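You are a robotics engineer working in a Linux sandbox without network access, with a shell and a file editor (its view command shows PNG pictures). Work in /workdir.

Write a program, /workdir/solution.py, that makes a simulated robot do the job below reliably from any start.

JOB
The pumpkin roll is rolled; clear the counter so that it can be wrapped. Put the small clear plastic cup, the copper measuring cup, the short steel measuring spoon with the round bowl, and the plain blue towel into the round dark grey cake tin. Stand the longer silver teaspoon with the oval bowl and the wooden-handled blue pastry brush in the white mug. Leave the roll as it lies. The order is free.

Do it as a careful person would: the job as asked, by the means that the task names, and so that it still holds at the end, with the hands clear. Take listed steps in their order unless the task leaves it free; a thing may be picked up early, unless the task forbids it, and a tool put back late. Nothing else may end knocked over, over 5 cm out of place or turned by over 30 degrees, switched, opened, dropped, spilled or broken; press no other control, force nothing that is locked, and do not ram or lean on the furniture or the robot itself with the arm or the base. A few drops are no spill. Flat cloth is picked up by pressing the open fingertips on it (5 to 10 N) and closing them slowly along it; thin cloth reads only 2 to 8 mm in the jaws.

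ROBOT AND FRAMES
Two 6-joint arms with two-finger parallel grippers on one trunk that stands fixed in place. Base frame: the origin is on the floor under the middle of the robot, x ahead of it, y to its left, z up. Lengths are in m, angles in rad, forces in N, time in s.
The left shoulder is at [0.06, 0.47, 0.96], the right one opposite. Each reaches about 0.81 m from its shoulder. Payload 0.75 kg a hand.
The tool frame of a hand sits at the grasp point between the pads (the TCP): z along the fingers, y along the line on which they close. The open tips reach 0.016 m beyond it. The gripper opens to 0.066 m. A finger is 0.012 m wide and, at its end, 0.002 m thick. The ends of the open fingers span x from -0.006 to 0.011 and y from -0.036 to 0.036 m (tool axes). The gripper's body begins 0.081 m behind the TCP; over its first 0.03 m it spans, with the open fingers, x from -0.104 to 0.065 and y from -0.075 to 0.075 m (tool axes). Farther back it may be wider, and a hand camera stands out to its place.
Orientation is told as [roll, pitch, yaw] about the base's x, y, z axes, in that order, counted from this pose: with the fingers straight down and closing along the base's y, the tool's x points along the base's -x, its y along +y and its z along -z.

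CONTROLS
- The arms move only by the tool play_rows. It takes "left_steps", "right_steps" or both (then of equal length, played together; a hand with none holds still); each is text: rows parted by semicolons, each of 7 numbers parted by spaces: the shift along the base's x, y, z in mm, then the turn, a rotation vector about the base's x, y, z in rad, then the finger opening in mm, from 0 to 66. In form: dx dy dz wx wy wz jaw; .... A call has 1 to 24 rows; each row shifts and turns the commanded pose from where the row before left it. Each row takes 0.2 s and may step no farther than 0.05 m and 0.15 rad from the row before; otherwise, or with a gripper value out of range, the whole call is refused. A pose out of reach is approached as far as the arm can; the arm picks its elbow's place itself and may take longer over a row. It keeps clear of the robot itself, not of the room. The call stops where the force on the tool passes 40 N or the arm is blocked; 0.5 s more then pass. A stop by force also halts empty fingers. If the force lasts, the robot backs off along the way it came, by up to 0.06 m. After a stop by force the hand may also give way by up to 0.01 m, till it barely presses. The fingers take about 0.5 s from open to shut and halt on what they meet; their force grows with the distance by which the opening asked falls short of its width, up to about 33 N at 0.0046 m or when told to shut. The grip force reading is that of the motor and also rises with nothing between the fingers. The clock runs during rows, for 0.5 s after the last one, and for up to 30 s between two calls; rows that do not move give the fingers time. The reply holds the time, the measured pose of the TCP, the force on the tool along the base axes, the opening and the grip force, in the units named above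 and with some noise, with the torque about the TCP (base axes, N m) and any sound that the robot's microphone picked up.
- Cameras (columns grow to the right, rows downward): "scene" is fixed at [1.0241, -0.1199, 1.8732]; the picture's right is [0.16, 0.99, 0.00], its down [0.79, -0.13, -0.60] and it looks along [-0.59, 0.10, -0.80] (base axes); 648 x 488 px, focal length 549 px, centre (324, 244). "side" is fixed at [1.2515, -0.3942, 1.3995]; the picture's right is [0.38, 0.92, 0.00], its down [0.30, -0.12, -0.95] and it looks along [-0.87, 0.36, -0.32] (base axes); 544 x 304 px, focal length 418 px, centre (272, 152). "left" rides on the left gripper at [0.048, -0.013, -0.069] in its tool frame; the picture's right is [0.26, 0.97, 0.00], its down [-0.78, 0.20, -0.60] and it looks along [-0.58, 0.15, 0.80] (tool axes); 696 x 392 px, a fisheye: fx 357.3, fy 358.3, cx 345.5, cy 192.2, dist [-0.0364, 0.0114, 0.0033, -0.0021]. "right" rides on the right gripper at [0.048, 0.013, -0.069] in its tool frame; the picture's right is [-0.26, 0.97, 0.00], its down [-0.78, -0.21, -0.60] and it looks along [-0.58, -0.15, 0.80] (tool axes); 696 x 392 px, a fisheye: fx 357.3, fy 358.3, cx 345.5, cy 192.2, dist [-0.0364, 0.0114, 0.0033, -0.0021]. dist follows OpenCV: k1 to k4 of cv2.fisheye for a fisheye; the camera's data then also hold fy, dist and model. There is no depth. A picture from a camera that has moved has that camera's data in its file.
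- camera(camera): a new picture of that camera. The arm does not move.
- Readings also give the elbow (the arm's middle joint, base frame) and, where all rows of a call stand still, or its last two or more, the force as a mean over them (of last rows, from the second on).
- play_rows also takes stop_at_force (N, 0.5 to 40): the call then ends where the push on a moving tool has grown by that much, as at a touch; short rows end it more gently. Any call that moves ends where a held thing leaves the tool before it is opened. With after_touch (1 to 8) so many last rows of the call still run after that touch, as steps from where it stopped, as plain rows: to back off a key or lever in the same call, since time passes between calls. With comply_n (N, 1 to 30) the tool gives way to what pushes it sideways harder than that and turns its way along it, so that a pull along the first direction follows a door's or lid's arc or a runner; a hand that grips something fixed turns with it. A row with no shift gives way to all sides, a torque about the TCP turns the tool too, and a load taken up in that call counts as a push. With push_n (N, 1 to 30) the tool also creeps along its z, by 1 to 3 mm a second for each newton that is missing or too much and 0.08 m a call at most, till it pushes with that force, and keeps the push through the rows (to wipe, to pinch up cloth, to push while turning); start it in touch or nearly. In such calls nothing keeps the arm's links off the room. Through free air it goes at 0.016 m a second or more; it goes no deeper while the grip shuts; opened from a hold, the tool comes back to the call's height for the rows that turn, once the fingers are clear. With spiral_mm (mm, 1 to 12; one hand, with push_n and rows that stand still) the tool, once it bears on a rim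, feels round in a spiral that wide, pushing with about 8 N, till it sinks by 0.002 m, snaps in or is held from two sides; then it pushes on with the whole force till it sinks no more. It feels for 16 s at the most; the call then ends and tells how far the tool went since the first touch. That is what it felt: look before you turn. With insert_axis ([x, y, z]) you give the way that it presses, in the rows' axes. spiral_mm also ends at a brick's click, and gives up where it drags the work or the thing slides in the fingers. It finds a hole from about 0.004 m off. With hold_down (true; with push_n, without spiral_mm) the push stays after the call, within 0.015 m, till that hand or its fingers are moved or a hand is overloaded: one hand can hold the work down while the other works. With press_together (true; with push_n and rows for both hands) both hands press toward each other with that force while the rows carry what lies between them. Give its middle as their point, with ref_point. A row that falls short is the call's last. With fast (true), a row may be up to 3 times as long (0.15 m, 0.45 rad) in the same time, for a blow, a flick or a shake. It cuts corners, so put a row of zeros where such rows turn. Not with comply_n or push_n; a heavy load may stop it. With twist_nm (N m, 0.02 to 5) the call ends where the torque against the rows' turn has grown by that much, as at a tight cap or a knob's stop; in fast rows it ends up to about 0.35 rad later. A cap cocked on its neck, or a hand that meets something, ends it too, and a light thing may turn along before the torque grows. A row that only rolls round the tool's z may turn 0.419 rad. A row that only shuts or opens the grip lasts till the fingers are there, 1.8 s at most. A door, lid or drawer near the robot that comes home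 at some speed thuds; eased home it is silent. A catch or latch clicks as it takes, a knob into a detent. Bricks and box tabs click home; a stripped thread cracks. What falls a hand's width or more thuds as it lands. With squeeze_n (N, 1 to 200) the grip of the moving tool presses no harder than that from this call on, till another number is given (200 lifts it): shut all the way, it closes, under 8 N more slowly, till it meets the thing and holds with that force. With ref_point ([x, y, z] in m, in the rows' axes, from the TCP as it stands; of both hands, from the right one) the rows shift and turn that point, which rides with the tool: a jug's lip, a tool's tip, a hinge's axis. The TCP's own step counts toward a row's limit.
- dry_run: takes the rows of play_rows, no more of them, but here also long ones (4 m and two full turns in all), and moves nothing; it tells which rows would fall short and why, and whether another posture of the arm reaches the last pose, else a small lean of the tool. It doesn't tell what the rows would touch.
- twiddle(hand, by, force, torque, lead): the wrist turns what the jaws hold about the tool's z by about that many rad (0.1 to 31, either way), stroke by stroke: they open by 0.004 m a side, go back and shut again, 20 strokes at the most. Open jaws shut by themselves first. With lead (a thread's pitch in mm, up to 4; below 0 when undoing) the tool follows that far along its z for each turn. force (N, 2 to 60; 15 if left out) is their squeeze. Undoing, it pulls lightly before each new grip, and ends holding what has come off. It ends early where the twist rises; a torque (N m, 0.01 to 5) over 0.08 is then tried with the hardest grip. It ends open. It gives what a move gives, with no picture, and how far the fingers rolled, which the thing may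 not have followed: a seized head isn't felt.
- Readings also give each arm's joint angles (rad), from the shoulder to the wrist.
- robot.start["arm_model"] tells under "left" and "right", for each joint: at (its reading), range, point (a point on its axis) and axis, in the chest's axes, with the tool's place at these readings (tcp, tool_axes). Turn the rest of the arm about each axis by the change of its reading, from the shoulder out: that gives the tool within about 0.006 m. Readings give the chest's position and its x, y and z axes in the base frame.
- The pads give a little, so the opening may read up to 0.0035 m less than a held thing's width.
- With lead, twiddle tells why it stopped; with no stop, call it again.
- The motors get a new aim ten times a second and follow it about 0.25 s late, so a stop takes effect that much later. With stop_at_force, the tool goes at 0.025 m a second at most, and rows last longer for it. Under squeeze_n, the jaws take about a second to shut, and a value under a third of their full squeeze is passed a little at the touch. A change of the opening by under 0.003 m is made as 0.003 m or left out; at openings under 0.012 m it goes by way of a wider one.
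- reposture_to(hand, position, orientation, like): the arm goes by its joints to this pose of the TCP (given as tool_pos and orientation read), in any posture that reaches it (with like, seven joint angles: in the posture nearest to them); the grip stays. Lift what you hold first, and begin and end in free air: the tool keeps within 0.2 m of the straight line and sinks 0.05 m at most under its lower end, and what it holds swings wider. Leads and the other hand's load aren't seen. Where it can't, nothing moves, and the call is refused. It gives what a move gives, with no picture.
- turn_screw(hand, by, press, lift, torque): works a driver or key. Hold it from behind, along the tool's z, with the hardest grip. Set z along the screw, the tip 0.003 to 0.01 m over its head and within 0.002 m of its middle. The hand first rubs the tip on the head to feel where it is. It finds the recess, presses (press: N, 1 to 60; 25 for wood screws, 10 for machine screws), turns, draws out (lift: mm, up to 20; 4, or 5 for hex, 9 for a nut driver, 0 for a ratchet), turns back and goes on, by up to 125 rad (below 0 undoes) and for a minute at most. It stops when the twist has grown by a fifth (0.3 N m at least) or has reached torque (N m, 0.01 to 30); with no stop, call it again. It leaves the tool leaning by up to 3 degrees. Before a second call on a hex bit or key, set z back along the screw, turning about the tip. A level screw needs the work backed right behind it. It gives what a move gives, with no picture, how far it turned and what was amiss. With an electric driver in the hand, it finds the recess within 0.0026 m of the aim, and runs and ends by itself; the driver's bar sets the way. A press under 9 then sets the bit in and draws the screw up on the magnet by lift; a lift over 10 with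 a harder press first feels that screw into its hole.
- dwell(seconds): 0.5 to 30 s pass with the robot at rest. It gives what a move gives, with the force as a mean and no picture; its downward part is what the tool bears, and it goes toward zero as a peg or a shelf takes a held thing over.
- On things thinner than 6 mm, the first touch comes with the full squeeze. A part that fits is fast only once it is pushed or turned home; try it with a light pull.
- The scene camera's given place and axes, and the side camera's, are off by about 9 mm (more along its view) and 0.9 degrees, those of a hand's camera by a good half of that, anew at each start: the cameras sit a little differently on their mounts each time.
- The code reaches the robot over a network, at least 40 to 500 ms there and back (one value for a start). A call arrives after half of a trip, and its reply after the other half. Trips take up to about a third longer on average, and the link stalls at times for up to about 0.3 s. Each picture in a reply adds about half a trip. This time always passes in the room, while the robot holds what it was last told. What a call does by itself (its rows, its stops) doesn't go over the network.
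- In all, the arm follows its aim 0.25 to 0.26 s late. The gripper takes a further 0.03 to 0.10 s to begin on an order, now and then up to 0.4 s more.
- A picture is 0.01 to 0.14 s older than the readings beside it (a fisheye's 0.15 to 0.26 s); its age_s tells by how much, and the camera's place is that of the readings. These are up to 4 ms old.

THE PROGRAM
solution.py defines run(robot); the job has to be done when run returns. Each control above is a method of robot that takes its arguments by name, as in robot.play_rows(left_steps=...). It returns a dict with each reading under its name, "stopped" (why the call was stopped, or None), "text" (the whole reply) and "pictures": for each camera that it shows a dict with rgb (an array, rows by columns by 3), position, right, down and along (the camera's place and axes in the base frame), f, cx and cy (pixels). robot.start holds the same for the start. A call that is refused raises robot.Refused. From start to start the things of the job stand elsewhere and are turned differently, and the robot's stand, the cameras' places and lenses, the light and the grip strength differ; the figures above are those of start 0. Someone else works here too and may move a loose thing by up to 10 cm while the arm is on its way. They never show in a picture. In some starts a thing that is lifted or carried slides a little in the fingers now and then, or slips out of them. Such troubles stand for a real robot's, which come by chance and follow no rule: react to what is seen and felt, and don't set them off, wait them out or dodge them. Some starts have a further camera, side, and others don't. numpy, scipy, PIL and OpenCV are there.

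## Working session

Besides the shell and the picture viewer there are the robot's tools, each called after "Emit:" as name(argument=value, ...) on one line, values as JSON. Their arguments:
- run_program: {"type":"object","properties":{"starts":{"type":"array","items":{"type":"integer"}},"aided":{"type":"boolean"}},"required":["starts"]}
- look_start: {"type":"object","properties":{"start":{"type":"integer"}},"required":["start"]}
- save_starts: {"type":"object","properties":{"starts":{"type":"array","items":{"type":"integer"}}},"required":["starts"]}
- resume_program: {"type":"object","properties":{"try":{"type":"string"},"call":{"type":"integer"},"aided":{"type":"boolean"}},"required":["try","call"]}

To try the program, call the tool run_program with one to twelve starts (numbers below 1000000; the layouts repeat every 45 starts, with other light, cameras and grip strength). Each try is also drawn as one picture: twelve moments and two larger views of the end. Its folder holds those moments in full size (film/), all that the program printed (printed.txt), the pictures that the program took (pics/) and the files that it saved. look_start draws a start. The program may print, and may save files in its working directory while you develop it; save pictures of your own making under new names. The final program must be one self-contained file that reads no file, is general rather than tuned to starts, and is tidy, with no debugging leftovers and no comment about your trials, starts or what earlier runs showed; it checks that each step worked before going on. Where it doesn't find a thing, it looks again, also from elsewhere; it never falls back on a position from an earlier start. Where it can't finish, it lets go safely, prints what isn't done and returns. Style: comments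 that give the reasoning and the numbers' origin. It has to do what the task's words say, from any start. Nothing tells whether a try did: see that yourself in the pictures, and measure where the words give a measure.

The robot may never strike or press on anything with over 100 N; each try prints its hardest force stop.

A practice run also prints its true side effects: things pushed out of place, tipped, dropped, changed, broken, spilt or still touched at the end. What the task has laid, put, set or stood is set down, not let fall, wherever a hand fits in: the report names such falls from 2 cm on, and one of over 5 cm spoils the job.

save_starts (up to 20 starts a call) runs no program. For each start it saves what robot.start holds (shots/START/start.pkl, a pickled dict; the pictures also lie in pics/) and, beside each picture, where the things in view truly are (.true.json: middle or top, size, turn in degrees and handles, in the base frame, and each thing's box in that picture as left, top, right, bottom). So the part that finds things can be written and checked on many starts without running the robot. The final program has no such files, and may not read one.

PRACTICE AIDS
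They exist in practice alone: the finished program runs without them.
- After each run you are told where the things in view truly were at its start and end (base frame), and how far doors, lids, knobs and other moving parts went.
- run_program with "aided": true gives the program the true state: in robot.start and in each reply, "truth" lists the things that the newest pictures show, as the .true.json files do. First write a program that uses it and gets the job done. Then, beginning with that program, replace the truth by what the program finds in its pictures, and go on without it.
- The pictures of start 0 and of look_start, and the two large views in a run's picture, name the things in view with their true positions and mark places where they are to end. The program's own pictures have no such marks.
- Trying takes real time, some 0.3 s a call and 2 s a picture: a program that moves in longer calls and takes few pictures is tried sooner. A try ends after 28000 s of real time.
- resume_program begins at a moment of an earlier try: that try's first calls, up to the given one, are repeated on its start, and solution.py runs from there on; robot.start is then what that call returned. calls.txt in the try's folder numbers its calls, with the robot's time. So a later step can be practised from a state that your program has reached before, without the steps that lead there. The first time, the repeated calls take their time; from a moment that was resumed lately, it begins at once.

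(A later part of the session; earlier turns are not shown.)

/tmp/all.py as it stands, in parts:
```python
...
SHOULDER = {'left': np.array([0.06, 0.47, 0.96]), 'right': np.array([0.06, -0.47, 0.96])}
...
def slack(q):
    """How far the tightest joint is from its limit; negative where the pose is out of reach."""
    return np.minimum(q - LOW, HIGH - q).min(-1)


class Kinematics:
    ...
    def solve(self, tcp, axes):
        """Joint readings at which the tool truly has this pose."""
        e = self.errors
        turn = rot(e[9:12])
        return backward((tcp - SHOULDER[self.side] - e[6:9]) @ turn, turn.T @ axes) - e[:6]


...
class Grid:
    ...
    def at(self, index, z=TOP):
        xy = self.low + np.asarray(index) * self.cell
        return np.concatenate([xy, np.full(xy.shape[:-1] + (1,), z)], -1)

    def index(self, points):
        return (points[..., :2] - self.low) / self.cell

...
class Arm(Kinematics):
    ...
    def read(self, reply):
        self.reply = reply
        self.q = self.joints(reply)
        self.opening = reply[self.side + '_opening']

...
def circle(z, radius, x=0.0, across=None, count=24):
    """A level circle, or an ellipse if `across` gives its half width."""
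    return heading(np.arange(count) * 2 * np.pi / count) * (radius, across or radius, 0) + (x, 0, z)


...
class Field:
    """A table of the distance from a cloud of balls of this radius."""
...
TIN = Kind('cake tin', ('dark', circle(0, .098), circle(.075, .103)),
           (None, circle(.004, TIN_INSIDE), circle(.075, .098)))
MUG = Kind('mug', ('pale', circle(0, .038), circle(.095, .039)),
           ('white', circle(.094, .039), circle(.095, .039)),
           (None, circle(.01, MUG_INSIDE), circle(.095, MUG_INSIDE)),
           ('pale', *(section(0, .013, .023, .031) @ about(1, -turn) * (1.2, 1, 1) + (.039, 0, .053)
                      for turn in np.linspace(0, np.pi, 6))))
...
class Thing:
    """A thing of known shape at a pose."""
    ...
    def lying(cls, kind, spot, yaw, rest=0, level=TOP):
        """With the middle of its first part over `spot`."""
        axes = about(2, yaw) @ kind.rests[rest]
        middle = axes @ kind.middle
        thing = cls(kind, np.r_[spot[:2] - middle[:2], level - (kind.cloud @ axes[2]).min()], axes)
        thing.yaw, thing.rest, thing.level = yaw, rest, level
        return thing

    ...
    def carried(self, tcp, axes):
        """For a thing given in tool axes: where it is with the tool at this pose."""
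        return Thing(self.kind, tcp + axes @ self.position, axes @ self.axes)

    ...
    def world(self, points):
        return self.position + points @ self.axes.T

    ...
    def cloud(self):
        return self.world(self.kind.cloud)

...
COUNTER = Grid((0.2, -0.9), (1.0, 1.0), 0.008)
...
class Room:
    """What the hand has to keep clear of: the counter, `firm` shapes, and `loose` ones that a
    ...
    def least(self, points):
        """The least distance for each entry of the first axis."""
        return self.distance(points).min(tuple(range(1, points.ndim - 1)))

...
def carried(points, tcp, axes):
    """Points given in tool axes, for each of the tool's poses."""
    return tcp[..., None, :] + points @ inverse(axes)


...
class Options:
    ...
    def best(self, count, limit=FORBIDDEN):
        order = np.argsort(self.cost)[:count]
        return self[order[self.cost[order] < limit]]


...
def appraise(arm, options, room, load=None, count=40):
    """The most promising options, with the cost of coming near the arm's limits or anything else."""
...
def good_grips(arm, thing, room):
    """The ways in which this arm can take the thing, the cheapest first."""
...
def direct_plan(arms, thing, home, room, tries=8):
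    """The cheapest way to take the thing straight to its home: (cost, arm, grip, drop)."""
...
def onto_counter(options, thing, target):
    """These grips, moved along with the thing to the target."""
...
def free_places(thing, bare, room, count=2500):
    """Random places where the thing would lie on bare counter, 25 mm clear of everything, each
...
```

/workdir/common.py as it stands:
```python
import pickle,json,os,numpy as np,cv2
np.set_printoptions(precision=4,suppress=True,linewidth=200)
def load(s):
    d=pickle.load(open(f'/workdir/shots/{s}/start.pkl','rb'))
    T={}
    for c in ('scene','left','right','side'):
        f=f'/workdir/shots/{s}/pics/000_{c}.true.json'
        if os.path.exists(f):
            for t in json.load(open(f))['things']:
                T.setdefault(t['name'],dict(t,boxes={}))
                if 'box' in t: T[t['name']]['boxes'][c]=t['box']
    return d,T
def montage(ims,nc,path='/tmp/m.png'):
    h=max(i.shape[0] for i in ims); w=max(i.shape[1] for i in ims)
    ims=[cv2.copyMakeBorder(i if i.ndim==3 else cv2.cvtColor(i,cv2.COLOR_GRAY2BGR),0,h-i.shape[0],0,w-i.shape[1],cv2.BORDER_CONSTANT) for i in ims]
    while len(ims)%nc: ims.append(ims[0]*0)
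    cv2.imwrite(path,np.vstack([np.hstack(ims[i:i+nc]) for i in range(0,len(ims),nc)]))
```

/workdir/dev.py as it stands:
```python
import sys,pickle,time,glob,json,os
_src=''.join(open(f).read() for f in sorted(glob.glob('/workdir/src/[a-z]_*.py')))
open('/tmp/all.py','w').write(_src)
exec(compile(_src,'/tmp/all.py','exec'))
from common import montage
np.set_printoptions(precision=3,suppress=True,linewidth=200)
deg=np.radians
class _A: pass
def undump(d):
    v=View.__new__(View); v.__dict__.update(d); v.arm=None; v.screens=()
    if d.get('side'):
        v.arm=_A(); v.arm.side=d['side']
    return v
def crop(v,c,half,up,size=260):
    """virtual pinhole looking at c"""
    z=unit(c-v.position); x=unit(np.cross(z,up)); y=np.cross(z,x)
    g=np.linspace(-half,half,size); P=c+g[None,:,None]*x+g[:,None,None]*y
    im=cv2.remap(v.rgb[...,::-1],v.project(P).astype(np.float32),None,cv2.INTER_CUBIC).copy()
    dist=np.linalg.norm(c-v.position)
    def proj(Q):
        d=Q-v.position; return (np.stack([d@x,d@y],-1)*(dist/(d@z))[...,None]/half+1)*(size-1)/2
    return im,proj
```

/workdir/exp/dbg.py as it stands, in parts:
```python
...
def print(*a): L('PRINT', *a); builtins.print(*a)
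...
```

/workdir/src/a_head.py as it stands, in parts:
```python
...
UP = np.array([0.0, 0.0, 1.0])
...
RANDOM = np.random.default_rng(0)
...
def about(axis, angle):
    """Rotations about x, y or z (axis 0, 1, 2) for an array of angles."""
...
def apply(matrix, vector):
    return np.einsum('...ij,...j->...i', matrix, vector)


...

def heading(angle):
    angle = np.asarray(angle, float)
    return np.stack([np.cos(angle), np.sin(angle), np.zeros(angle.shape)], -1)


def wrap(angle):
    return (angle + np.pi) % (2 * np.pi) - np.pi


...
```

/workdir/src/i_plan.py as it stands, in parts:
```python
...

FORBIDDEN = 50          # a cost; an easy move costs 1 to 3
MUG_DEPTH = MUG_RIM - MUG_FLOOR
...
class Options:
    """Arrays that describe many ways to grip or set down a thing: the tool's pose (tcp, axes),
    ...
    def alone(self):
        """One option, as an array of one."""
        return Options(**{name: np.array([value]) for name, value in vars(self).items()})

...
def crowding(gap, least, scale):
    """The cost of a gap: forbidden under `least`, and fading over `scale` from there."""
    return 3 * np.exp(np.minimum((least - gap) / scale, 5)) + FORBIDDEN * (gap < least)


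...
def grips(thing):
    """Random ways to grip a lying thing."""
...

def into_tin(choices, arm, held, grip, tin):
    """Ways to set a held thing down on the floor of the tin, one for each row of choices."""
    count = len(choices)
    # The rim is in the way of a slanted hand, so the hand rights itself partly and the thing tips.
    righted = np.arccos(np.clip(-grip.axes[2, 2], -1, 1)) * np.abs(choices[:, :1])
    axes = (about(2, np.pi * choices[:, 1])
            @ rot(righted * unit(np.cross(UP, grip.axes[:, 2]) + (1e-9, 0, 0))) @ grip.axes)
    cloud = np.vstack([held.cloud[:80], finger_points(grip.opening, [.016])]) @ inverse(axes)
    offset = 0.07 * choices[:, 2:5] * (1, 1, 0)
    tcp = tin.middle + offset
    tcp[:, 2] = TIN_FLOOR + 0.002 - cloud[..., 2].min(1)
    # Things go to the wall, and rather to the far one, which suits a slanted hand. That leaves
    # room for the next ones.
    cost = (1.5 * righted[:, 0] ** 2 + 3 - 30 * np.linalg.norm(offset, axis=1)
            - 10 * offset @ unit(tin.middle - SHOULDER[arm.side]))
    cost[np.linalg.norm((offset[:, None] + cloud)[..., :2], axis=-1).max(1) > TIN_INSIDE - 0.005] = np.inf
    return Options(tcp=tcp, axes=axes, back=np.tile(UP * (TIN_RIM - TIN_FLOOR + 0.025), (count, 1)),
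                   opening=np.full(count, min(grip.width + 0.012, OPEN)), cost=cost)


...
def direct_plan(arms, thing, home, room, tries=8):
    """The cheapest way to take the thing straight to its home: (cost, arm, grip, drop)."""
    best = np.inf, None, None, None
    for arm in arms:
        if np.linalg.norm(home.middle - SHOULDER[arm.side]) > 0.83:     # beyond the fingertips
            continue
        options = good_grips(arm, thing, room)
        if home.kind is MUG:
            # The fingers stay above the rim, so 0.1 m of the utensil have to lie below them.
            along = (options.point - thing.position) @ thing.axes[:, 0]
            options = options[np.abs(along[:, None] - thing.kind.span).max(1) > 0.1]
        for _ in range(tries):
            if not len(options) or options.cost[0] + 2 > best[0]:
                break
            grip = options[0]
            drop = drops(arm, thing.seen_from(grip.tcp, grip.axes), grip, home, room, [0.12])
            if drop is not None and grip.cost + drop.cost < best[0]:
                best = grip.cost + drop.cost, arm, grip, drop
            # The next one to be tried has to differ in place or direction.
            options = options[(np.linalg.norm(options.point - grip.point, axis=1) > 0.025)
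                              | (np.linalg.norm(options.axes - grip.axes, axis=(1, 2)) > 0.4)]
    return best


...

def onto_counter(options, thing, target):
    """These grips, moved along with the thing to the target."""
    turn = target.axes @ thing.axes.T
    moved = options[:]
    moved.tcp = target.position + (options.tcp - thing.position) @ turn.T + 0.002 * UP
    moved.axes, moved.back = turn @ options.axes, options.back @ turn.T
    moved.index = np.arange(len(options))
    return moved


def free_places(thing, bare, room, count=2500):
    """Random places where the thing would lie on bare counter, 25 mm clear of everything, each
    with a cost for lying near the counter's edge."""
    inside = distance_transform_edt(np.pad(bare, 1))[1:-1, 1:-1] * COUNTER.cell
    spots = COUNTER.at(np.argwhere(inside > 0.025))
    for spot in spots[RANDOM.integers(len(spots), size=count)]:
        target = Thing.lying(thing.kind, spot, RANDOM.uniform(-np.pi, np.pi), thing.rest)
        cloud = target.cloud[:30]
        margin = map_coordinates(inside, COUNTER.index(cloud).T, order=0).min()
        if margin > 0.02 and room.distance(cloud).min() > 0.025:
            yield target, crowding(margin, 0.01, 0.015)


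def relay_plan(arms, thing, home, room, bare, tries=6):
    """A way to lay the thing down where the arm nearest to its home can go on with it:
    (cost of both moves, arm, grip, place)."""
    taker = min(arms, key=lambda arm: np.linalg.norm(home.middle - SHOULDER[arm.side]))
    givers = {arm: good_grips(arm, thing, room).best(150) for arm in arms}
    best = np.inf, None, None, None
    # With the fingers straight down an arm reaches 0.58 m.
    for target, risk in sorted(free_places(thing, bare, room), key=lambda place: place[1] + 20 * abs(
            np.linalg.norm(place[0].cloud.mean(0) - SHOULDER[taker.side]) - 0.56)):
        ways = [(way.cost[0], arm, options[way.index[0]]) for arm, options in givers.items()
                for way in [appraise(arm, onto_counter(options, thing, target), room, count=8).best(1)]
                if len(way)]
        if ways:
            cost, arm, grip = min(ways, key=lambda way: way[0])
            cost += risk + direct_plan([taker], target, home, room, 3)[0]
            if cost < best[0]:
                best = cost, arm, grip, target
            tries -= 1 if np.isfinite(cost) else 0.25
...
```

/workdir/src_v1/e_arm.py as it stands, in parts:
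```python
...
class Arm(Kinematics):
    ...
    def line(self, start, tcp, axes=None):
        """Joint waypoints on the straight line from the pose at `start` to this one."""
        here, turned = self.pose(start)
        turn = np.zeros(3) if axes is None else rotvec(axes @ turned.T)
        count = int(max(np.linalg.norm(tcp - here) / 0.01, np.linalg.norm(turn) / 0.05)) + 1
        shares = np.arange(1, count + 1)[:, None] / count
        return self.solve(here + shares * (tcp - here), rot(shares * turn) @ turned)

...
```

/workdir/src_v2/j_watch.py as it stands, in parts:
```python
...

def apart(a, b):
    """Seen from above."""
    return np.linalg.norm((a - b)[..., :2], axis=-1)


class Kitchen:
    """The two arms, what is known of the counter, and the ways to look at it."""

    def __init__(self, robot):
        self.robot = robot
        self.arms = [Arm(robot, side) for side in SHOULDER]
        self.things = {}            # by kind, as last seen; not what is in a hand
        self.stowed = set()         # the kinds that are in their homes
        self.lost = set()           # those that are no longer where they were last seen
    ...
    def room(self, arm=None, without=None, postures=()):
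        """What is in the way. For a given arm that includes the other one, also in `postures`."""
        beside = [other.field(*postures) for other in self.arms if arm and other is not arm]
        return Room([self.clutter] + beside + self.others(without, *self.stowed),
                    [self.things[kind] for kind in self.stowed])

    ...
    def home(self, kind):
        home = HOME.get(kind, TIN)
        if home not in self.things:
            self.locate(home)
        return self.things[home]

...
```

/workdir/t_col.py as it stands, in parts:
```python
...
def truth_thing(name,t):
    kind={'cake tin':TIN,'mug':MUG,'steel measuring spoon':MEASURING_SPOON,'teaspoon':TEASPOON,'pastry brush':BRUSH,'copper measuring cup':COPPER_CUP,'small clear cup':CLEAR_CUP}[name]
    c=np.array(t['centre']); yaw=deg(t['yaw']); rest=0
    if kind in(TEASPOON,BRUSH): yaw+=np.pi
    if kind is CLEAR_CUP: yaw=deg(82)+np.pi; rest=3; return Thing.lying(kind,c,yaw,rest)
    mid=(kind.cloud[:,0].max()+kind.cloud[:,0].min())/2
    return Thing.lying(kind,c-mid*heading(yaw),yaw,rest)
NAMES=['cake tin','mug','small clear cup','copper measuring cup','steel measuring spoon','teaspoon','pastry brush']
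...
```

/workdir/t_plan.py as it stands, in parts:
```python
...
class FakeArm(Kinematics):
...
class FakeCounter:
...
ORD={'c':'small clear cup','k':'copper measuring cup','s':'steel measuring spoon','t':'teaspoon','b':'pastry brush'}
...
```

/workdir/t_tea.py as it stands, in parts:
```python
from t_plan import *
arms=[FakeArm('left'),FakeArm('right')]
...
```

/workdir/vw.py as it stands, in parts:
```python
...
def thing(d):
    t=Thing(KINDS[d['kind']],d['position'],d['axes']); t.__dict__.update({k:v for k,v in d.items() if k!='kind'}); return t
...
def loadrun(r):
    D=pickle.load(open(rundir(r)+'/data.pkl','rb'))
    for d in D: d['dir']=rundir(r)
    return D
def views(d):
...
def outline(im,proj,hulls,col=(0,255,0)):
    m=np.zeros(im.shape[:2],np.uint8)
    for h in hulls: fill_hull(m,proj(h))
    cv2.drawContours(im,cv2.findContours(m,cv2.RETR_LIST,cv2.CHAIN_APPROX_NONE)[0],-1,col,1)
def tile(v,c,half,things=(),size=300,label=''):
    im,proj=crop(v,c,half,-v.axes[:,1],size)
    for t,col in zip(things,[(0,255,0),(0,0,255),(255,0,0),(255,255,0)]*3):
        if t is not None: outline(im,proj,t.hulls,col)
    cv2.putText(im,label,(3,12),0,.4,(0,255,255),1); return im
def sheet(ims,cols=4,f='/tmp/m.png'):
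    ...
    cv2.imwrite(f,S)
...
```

```bash
cd /workdir && cat > t_map.py <<'E'
from t_plan import *
ims=[]
for s in map(int,sys.argv[1:]):
    d,T=load(s); W={n:truth_thing(n,T[n]) for n in NAMES}; C=FakeCounter(T)
    im=np.full((330,400,3),255,np.uint8); P=lambda p:np.stack([(.5-p[...,1])*400,(.95-p[...,0])*400],-1)
    for p in COUNTER.at(np.argwhere(C.bare)): cv2.circle(im,tuple(P(p).astype(int)),2,(225,240,250),-1)
    for p in C.cloud[::5]: cv2.circle(im,tuple(P(p).astype(int)),1,(0,0,0),-1)
    for t,col in zip(W.values(),[(80,80,80),(0,0,255),(255,200,0),(0,128,255),(255,0,255),(0,160,0),(255,0,0)]): outline(im,P,t.hulls,col)
    for sh in SHOULDER.values():
        for r in (.58,.70,.78): cv2.circle(im,tuple(P(sh).astype(int)),int(r*400),(190,190,190),1)
    cv2.putText(im,str(s),(5,15),0,.6,(0,0,0),1); ims.append(im)
from vw import sheet,outline
sheet(ims,3)
E
sed -i 's/^from t_plan import \*/from t_plan import *\nfrom vw import sheet,outline/' t_map.py; python t_map.py 21 22 6 16 28 34 37 20 26
```

```text
(no output)
```

View /tmp/m.png

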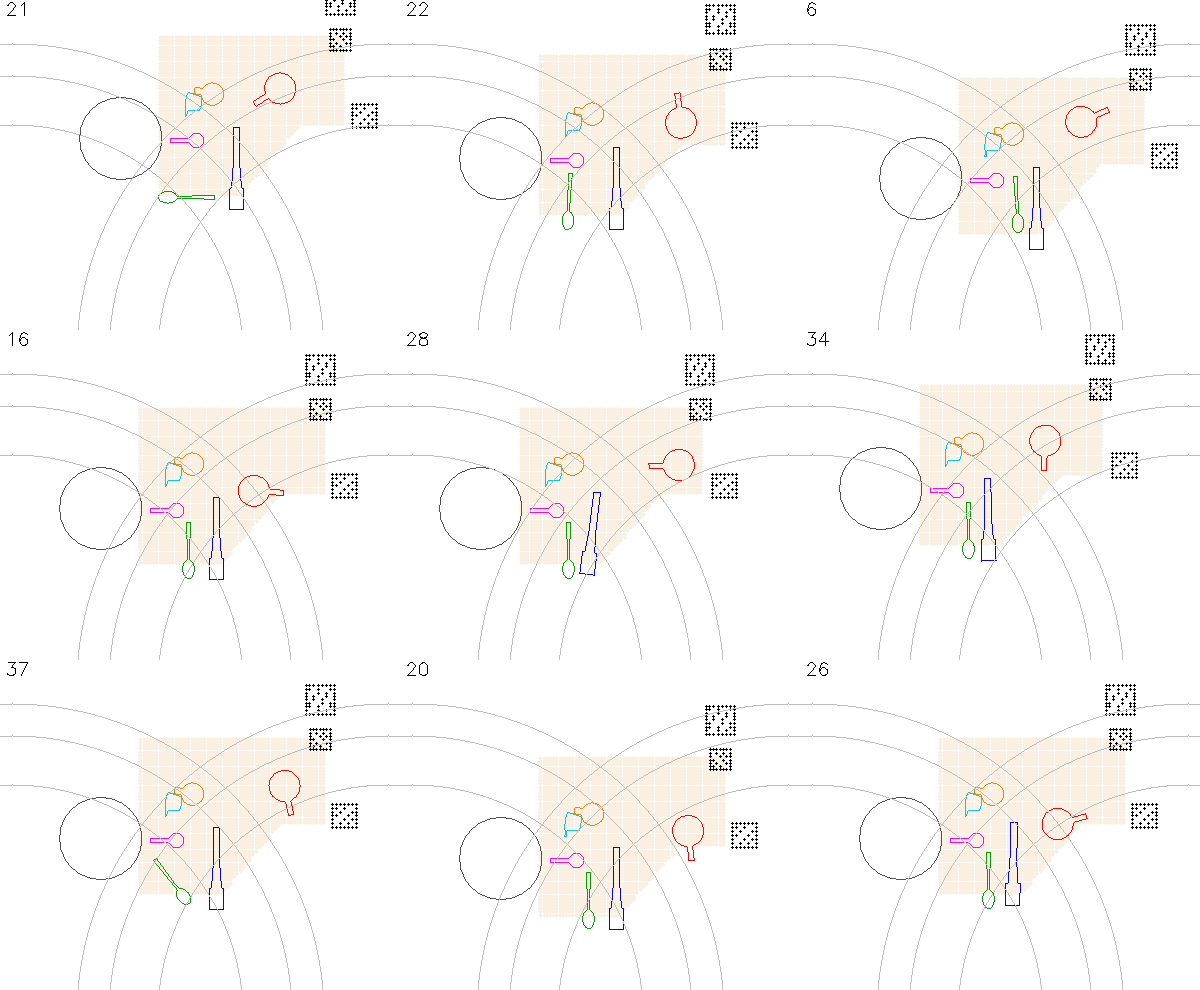

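```bash
cd /workdir && export OMP_NUM_THREADS=1; (TH=10 python t_plan.py bt $(seq 0 2 38) > /tmp/e.txt &  TH=10 python t_plan.py bt $(seq 1 2 39) > /tmp/f.txt; wait) ; sort -n /tmp/e.txt /tmp/f.txt | cut -c1-150
```

```text
 0 mug 0.63 -0.03 | b 3.6 r t32 x54 | t 14.2 l t8 x80 REL inf 5s
 1 mug 0.59 -0.16 | b 3.7 r t25 x54 | t inf  REL 6.9 l>r t37 x89 7s
 2 mug 0.63 -0.07 | b 3.8 r t35 x54 | t inf  REL 10.6 l>r t40 x100 6s
 3 mug 0.59 -0.12 | b 3.6 r t13 x54 | t 12.6 l t18 x80 REL 7.2 l>r t45 x79 10s
 4 mug 0.58 -0.08 | b 3.3 l t31 x95 | t 11.3 l t14 x90 REL inf 4s
 5 mug 0.54 -0.17 | b 2.9 r t5 x54 | t 5.1 r t32 x79 6s
 6 mug 0.65 -0.20 | b 3.2 r t6 x94 | t inf  REL 12.2 l>r t39 x80 14s
 7 mug 0.49 -0.22 | b 2.7 r t2 x54 | t inf  REL 6.1 l>r t34 x79 13s
 8 mug 0.57 -0.14 | b 3.5 r t22 x54 | t 12.5 l t16 x79 REL 6.3 l>r t34 x79 11s
 9 mug 0.58 -0.15 | b 2.8 r t1 x54 | t 12.6 l t36 x89 REL 5.5 l>r t19 x80 17s
10 mug 0.66 -0.12 | b 4.7 r t38 x44 | t inf  REL 14.1 l>r t52 x100 3s
11 mug 0.61 -0.12 | b 3.1 r t41 x95 | t inf  REL inf 4s
12 mug 0.65 -0.09 | b 4.0 r t42 x55 | t inf  REL 11.5 l>r t35 x100 7s
13 mug 0.65 -0.16 | b 3.6 r t12 x54 | t inf  REL 7.3 l>r t29 x80 9s
14 mug 0.55 -0.04 | b 4.6 l t4 x54 | t 6.0 l t16 x90 3s
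15 mug 0.58 -0.20 | b 2.6 r t1 x95 | t 9.9 r t16 x80 4s
16 mug 0.55 -0.13 | b 2.8 r t9 x54 | t inf  REL 16.5 r>l t17 x80 9s
17 mug 0.58 -0.17 | b 2.7 r t4 x55 | t 14.5 l t29 x90 REL 6.3 l>r t37 x89 15s
18 mug 0.55 -0.26 | b 2.8 r t2 x54 | t inf  REL 6.1 l>r t18 x79 11s
19 mug 0.53 -0.25 | b 3.3 r t18 x44 | t 7.3 r t6 x80 3s
20 mug 0.52 -0.22 | b 2.7 r t0 x54 | t inf  REL 6.3 l>r t19 x80 14s
21 mug 0.73 -0.20 | b 3.8 r t39 x54 | t 7.9 r t28 x90 2s
22 mug 0.64 -0.20 | b 3.6 r t20 x54 | t inf  REL 7.6 l>r t39 x89 6s
23 mug 0.57 -0.04 | b 3.6 r t38 x54 | t 6.2 l t16 x90 4s
24 mug 0.57 -0.10 | b 3.6 l t42 x54 | t 13.8 l t18 x100 REL inf 5s
25 mug 0.58 -0.08 | b 3.4 r t18 x54 | t 7.0 l t0 x79 4s
26 mug 0.54 -0.14 | b 2.8 r t12 x55 | t inf  REL 7.8 l>r t20 x89 9s
27 mug 0.58 0.01 | b 3.5 l t6 x95 | t 9.4 l t14 x100 5s
28 mug 0.61 -0.20 | b 4.0 r t34 x55 | t inf  REL inf 2s
29 mug 0.64 -0.22 | b 2.9 r t0 x54 | t inf  REL 5.8 l>r t9 x90 17s
30 mug 0.66 -0.08 | b 4.3 l t30 x54 | t inf  REL inf 2s
31 mug 0.52 -0.14 | b 2.6 r t2 x54 | t inf  REL 7.0 l>r t15 x80 9s
32 mug 0.55 -0.02 | b 3.7 l t23 x54 | t 6.3 l t15 x80 3s
33 mug 0.57 -0.24 | b 2.6 r t1 x54 | t inf  REL 5.8 l>r t15 x90 14s
34 mug 0.67 -0.11 | b 4.2 r t38 x55 | t inf  REL inf 1s
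35 mug 0.60 -0.13 | b 3.4 r t9 x54 | t 5.0 r t36 x90 5s
36 mug 0.67 -0.07 | b 3.6 r t39 x54 | t inf  REL 13.5 l>r t49 x99 4s
37 mug 0.64 -0.21 | b 3.4 r t14 x54 | t inf  REL 6.7 l>r t38 x89 9s
38 mug 0.54 -0.23 | b 2.7 r t4 x54 | t inf  REL 9.0 l>r t3 x89 14s
39 mug 0.54 -0.19 | b 2.7 r t3 x54 | t 12.7 l t29 x89 REL 6.1 l>r t11 x90 13s
```

```bash
cd /workdir && cat > t_rel.py <<'E'
from t_plan import *
from vw import sheet,outline
arms=[FakeArm('left'),FakeArm('right')]; ims=[]
for s in map(int,sys.argv[2:]):
    d,T=load(s); W={n:truth_thing(n,T[n]) for n in NAMES}; C=FakeCounter(T); [W.pop(ORD[k]) for k in 'cks']
    th=W.pop('teaspoon'); home=W['mug']; room=Room([*W.values(),Field(C.cloud,.008)])
    im=np.full((330,400,3),255,np.uint8); P=lambda p:np.stack([(.35-p[...,1])*550,(.88-p[...,0])*550],-1)
    for p in COUNTER.at(np.argwhere(C.bare)): cv2.circle(im,tuple(P(p).astype(int)),3,(225,240,250),-1)
    for t in [*W.values(),th]: outline(im,P,t.hulls,(0,0,0))
    givers={arm:good_grips(arm,th,room).best(150) for arm in arms}; t0=time.time(); n=[0,0,0]
    for target,risk in free_places(th,C.bare,room,1500):
        n[0]+=1
        ways=[way.cost[0] for arm,o in givers.items() for way in [appraise(arm,onto_counter(o,th,target),room,count=8).best(1)] if len(way)]
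        if not ways: continue
        n[1]+=1
        c=direct_plan([arms[1]],target,home,room,3)[0]
        a,b=P(target.world(np.array([[0,0,0],[.11,0,0]]))).astype(int)
        if c<50:
            n[2]+=1; col=(0,160,0) if c+min(ways)<8 else (0,140,255); cv2.line(im,tuple(a),tuple(b),col,1); cv2.circle(im,tuple(a),3,col,1)
    print(s,n,{a.side:len(o) for a,o in givers.items()},'%.0fs'%(time.time()-t0))
    cv2.putText(im,str(s),(5,15),0,.6,(0,0,0),1); ims.append(im)
sheet(ims,3,sys.argv[1])
E
export OMP_NUM_THREADS=1; python t_rel.py /tmp/a.png 6 16 28 & python t_rel.py /tmp/b.png 34 37 22; wait; python -c "
import cv2,numpy as np; cv2.imwrite('/tmp/m.png',np.vstack([cv2.imread('/tmp/a.png'),cv2.imread('/tmp/b.png')]))"
```

```text
34 [322, 29, 0] {'left': 150, 'right': 0} 2s
37 [387, 94, 5] {'left': 150, 'right': 101} 12s
22 [398, 30, 0] {'left': 150, 'right': 0} 3s
6 [298, 59, 5] {'left': 21, 'right': 135} 11s
16 [399, 83, 1] {'left': 150, 'right': 94} 7s
28 [392, 72, 6] {'left': 150, 'right': 3} 7s
```

View /tmp/m.png

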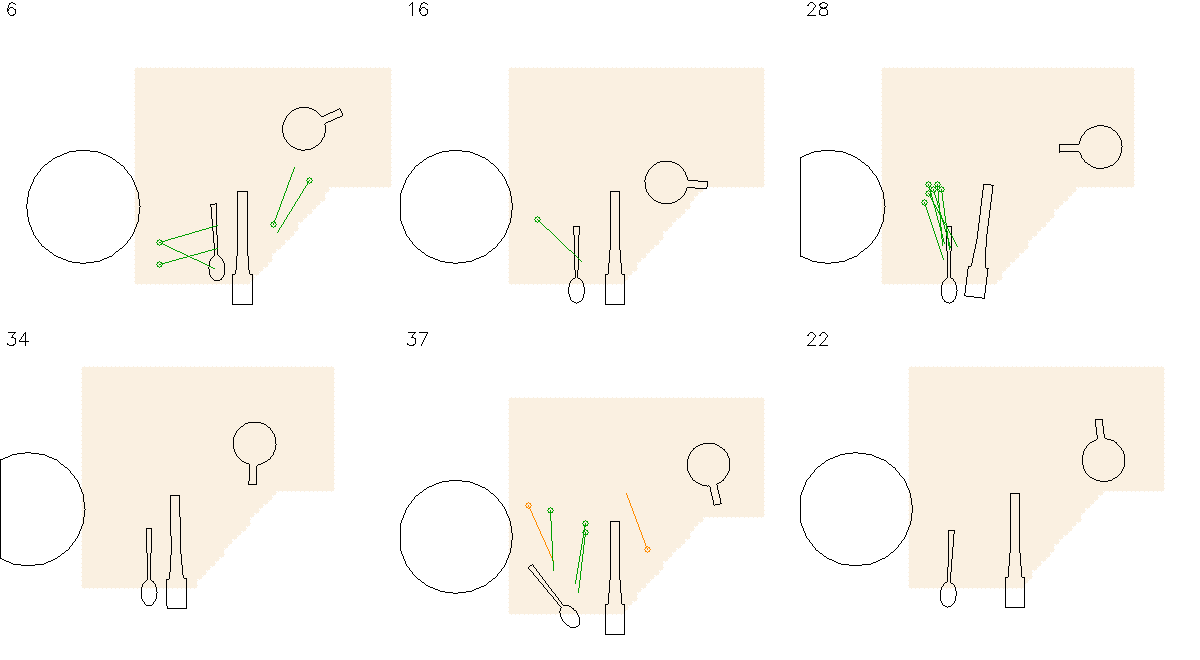

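```bash
cd /workdir && python - <<'E'
s=open('src/i_plan.py').read()
old=s[s.index("def onto_counter("):]
new='''def onto_counter(options, thing, target):
    """These grips, moved along with the thing to the target."""
    turn = target.axes @ thing.axes.T
    moved = options[:]
    moved.tcp = target.position + (options.tcp - thing.position) @ turn.T + 0.002 * UP
    moved.axes, moved.back = turn @ options.axes, options.back @ turn.T
    moved.index = np.arange(len(options))
    return moved


def free_places(thing, bare, room, count=30000):
    """Random poses in which the thing would lie on bare counter and 15 mm clear of everything,
    with a cost for lying near the counter's edge or near other things."""
    inside = distance_transform_edt(np.pad(bare, 1))[1:-1, 1:-1] * COUNTER.cell
    cells = np.argwhere(inside > 0.015)
    spot = COUNTER.at(RANDOM.choice(cells, count) + RANDOM.uniform(-0.5, 0.5, (count, 2)))
    yaw, model = RANDOM.uniform(-np.pi, np.pi, count), Thing.lying(thing.kind, np.zeros(3), 0, thing.rest)
    position = spot * (1, 1, 0) + about(2, yaw) @ model.position
    axes = about(2, yaw) @ model.axes
    cloud = carried(thing.kind.cloud[:20], position, axes)
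    margin = map_coordinates(inside, np.moveaxis(COUNTER.index(cloud), -1, 0), order=1).min(1)
    places = Options(spot=spot, yaw=yaw, position=position, axes=axes, cost=crowding(margin, 0.008, 0.012))
    places = places[margin > 0.008]
    places.cost += crowding(room.least(cloud[margin > 0.008]), 0.015, 0.006)
    return places.best(count)


def strain(arm, options, thing, places):
    """For each of the places, the cost of the easiest of these grips there, by reach alone."""
    turn = (places.axes @ thing.axes.T)[:, None]
    tcp = places.position[:, None] + apply(turn, options.tcp - thing.position)
    cost = options.cost + crowding(slack(arm.solve(tcp, turn @ options.axes)), 0.03, 0.06)
    return cost.min(1, initial=FORBIDDEN)


def relay_plan(arms, thing, home, room, bare, tries=6):
    """A way to lay the thing down where the arm nearest to its home can go on with it:
    (cost of both moves, arm, grip, place)."""
    taker = min(arms, key=lambda arm: np.linalg.norm(home.middle - SHOULDER[arm.side]))
    givers = {arm: good_grips(arm, thing, room).best(150) for arm in arms}
    places = free_places(thing, bare, room)
    places = places[RANDOM.permutation(len(places))[:4000]]
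    places.total = places.cost + np.min([strain(arm, options[::4], thing, places)
                                         for arm, options in givers.items()], 0)
    places = places[places.total < FORBIDDEN]
    places.total += strain(taker, suited(grips(thing), thing, home)[:80], thing, places)
    places = places[np.argsort(places.total)]
    places = places[places.total < FORBIDDEN]
    best = np.inf, None, None, None
    while len(places) and tries > 0:
        place = places[0]
        target = Thing.lying(thing.kind, place.spot, place.yaw, thing.rest)
        ways = [(way.cost[0], arm, options[way.index[0]]) for arm, options in givers.items()
                for way in [appraise(arm, onto_counter(options, thing, target), room, count=8).best(1)]
                if len(way)]
        cost, arm, grip = min(ways, key=lambda way: way[0], default=best[:1] + (None, None))
        cost += place.cost + direct_plan([taker], target, home, room, 3)[0] if ways else np.inf
        if cost < best[0]:
            best = cost, arm, grip, target
        tries -= 1 if np.isfinite(cost) else 0.15
        # The next one to be tried has to differ in place or direction.
        places = places[apart(places.spot, place.spot) / 0.04 + np.abs(wrap(places.yaw - place.yaw)) / 0.5 > 1]
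    return best
'''
s=s.replace(old,new)
old=s[s.index("        options = good_grips(arm, thing, room)\n        if home.kind is MUG"):s.index("        for _ in range(tries):")]
s=s.replace(old,"        options = suited(good_grips(arm, thing, room), thing, home)\n")
s=s.replace('''def into_tin(''','''def suited(options, thing, home):
    """The fingers stay above the mug's rim, so 0.1 m of a utensil have to lie below them."""
    along = (options.point - thing.position) @ thing.axes[:, 0]
    return options[(np.abs(along[:, None] - thing.kind.span).max(1) > BELOW) | (home.kind is TIN)]


def into_tin(''')
s=s.replace("FORBIDDEN = 50 ","BELOW = 0.1\nFORBIDDEN = 50 ")
open('src/i_plan.py','w').write(s)
s=open('src/j_watch.py').read()
ap=s[s.index("def apart("):s.index("class Kitchen")]
s=s.replace(ap,"")
open('src/j_watch.py','w').write(s)
s=open('src/a_head.py').read()
s=s.replace("def heading(",ap+"def heading(")
open('src/a_head.py','w').write(s)
E
export OMP_NUM_THREADS=1; (python t_plan.py tb 2 6 10 12 16 18 20 22 26 28 > /tmp/c.txt &  python t_plan.py tb 1 7 13 29 30 33 34 36 37 38 > /tmp/d.txt; wait) ; sort -n /tmp/c.txt /tmp/d.txt | cut -c1-150
```

```text
 1 mug 0.59 -0.16 | t inf  REL 3.9 l>r t34 x90 | b 8.0 r t23 x44 7s
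 2 mug 0.63 -0.07 | t inf  REL 5.0 l>r t33 x90 | b 9.5 r t36 x54 REL 13.8 10s
 6 mug 0.65 -0.20 | t inf  REL 4.7 r>r t3 x80 | b 7.7 r t6 x54 12s
 7 mug 0.49 -0.22 | t inf  REL 3.4 l>r t16 x90 | b 9.0 r t30 x54 REL 10.4 19s
10 mug 0.66 -0.12 | t inf  REL 4.1 l>r t43 x100 | b 9.1 r t38 x54 REL 13.2 9s
12 mug 0.65 -0.09 | t inf  REL 4.1 l>r t36 x89 | b 11.5 r t44 x55 REL 12.0 13s
13 mug 0.65 -0.16 | t inf  REL 4.6 l>r t34 x90 | b 11.6 r t12 x54 REL 11.8 14s
16 mug 0.55 -0.13 | t inf  REL 4.2 l>r t25 x80 | b 8.2 r t30 x54 REL 9.0 15s
18 mug 0.55 -0.26 | t inf  REL 3.1 l>r t19 x80 | b 7.4 r t25 x54 13s
20 mug 0.52 -0.22 | t inf  REL 3.2 l>r t19 x80 | b 7.0 r t18 x54 9s
22 mug 0.64 -0.20 | t inf  REL 5.2 l>r t30 x90 | b 7.9 r t19 x44 5s
26 mug 0.54 -0.14 | t inf  REL 4.3 l>r t27 x80 | b 8.0 r t38 x55 10s
28 mug 0.61 -0.20 | t inf  REL 4.0 l>r t36 x89 | b 8.7 r t38 x55 REL 9.7 10s
29 mug 0.64 -0.22 | t inf  REL 4.7 r>r t0 x80 | b 7.3 r t21 x54 11s
30 mug 0.66 -0.08 | t inf  REL 4.0 l>r t44 x99 | b 12.3 l t33 x54 REL 14.6 8s
33 mug 0.57 -0.24 | t inf  REL 2.9 l>r t21 x79 | b 8.5 r t22 x54 REL 8.8 16s
34 mug 0.67 -0.11 | t inf  REL 5.8 l>r t35 x90 | b 11.6 r t39 x55 REL 12.4 7s
36 mug 0.67 -0.07 | t inf  REL 4.7 l>r t39 x90 | b 11.9 r t36 x54 REL 13.4 10s
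37 mug 0.64 -0.21 | t inf  REL 3.7 l>r t26 x80 | b 7.0 r t13 x54 8s
38 mug 0.54 -0.23 | t inf  REL 3.4 l>r t29 x80 | b 7.0 r t0 x54 8s
```

```bash
cd /workdir && sed -i 's/^BELOW = 0.1$//; s/> BELOW)/> 0.1)/' src/i_plan.py && python - <<'E'
from vw import *
for r in ('014_start0','014_start3'):
    D=loadrun(r); last=None; ims=[]
    for d in D:
        t=d['truth'].get('small clear cup')
        if t and t['centre']!=last: last=t['centre']; print(r,d['n'],t['n'],t['centre'],t['yaw'])
ims=[]
for r in ('014_start0','014_start3'):
    for d in loadrun(r):
        if d['tag']=='look' and len(d['views'])==2:
            T={k:thing(t) for k,t in d['things'].items()}
            ims.append(tile(views(d)[0],T['cake tin'].middle-.02*UP,.12,[T[k] for k in d['stowed']],label='%s %d'%(r,d['n'])))
sheet(ims)
E
```

```text
014_start0 48 48 [0.595, 0.117, 0.936] 132.0
014_start0 68 68 [0.578, 0.124, 0.994] 135.0
014_start0 70 70 [0.545, 0.259, 1.04] 155.0
014_start0 79 79 [0.542, 0.26, 0.94] 147.0
014_start0 213 213 [0.572, 0.267, 0.935] -173.0
014_start3 49 49 [0.545, 0.117, 0.936] 132.0
014_start3 80 80 [0.534, 0.114, 0.995] 135.0
014_start3 82 82 [0.505, 0.271, 1.041] 170.0
014_start3 91 91 [0.504, 0.271, 0.94] 172.0
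014_start3 296 296 [0.521, 0.286, 0.936] -146.0
```

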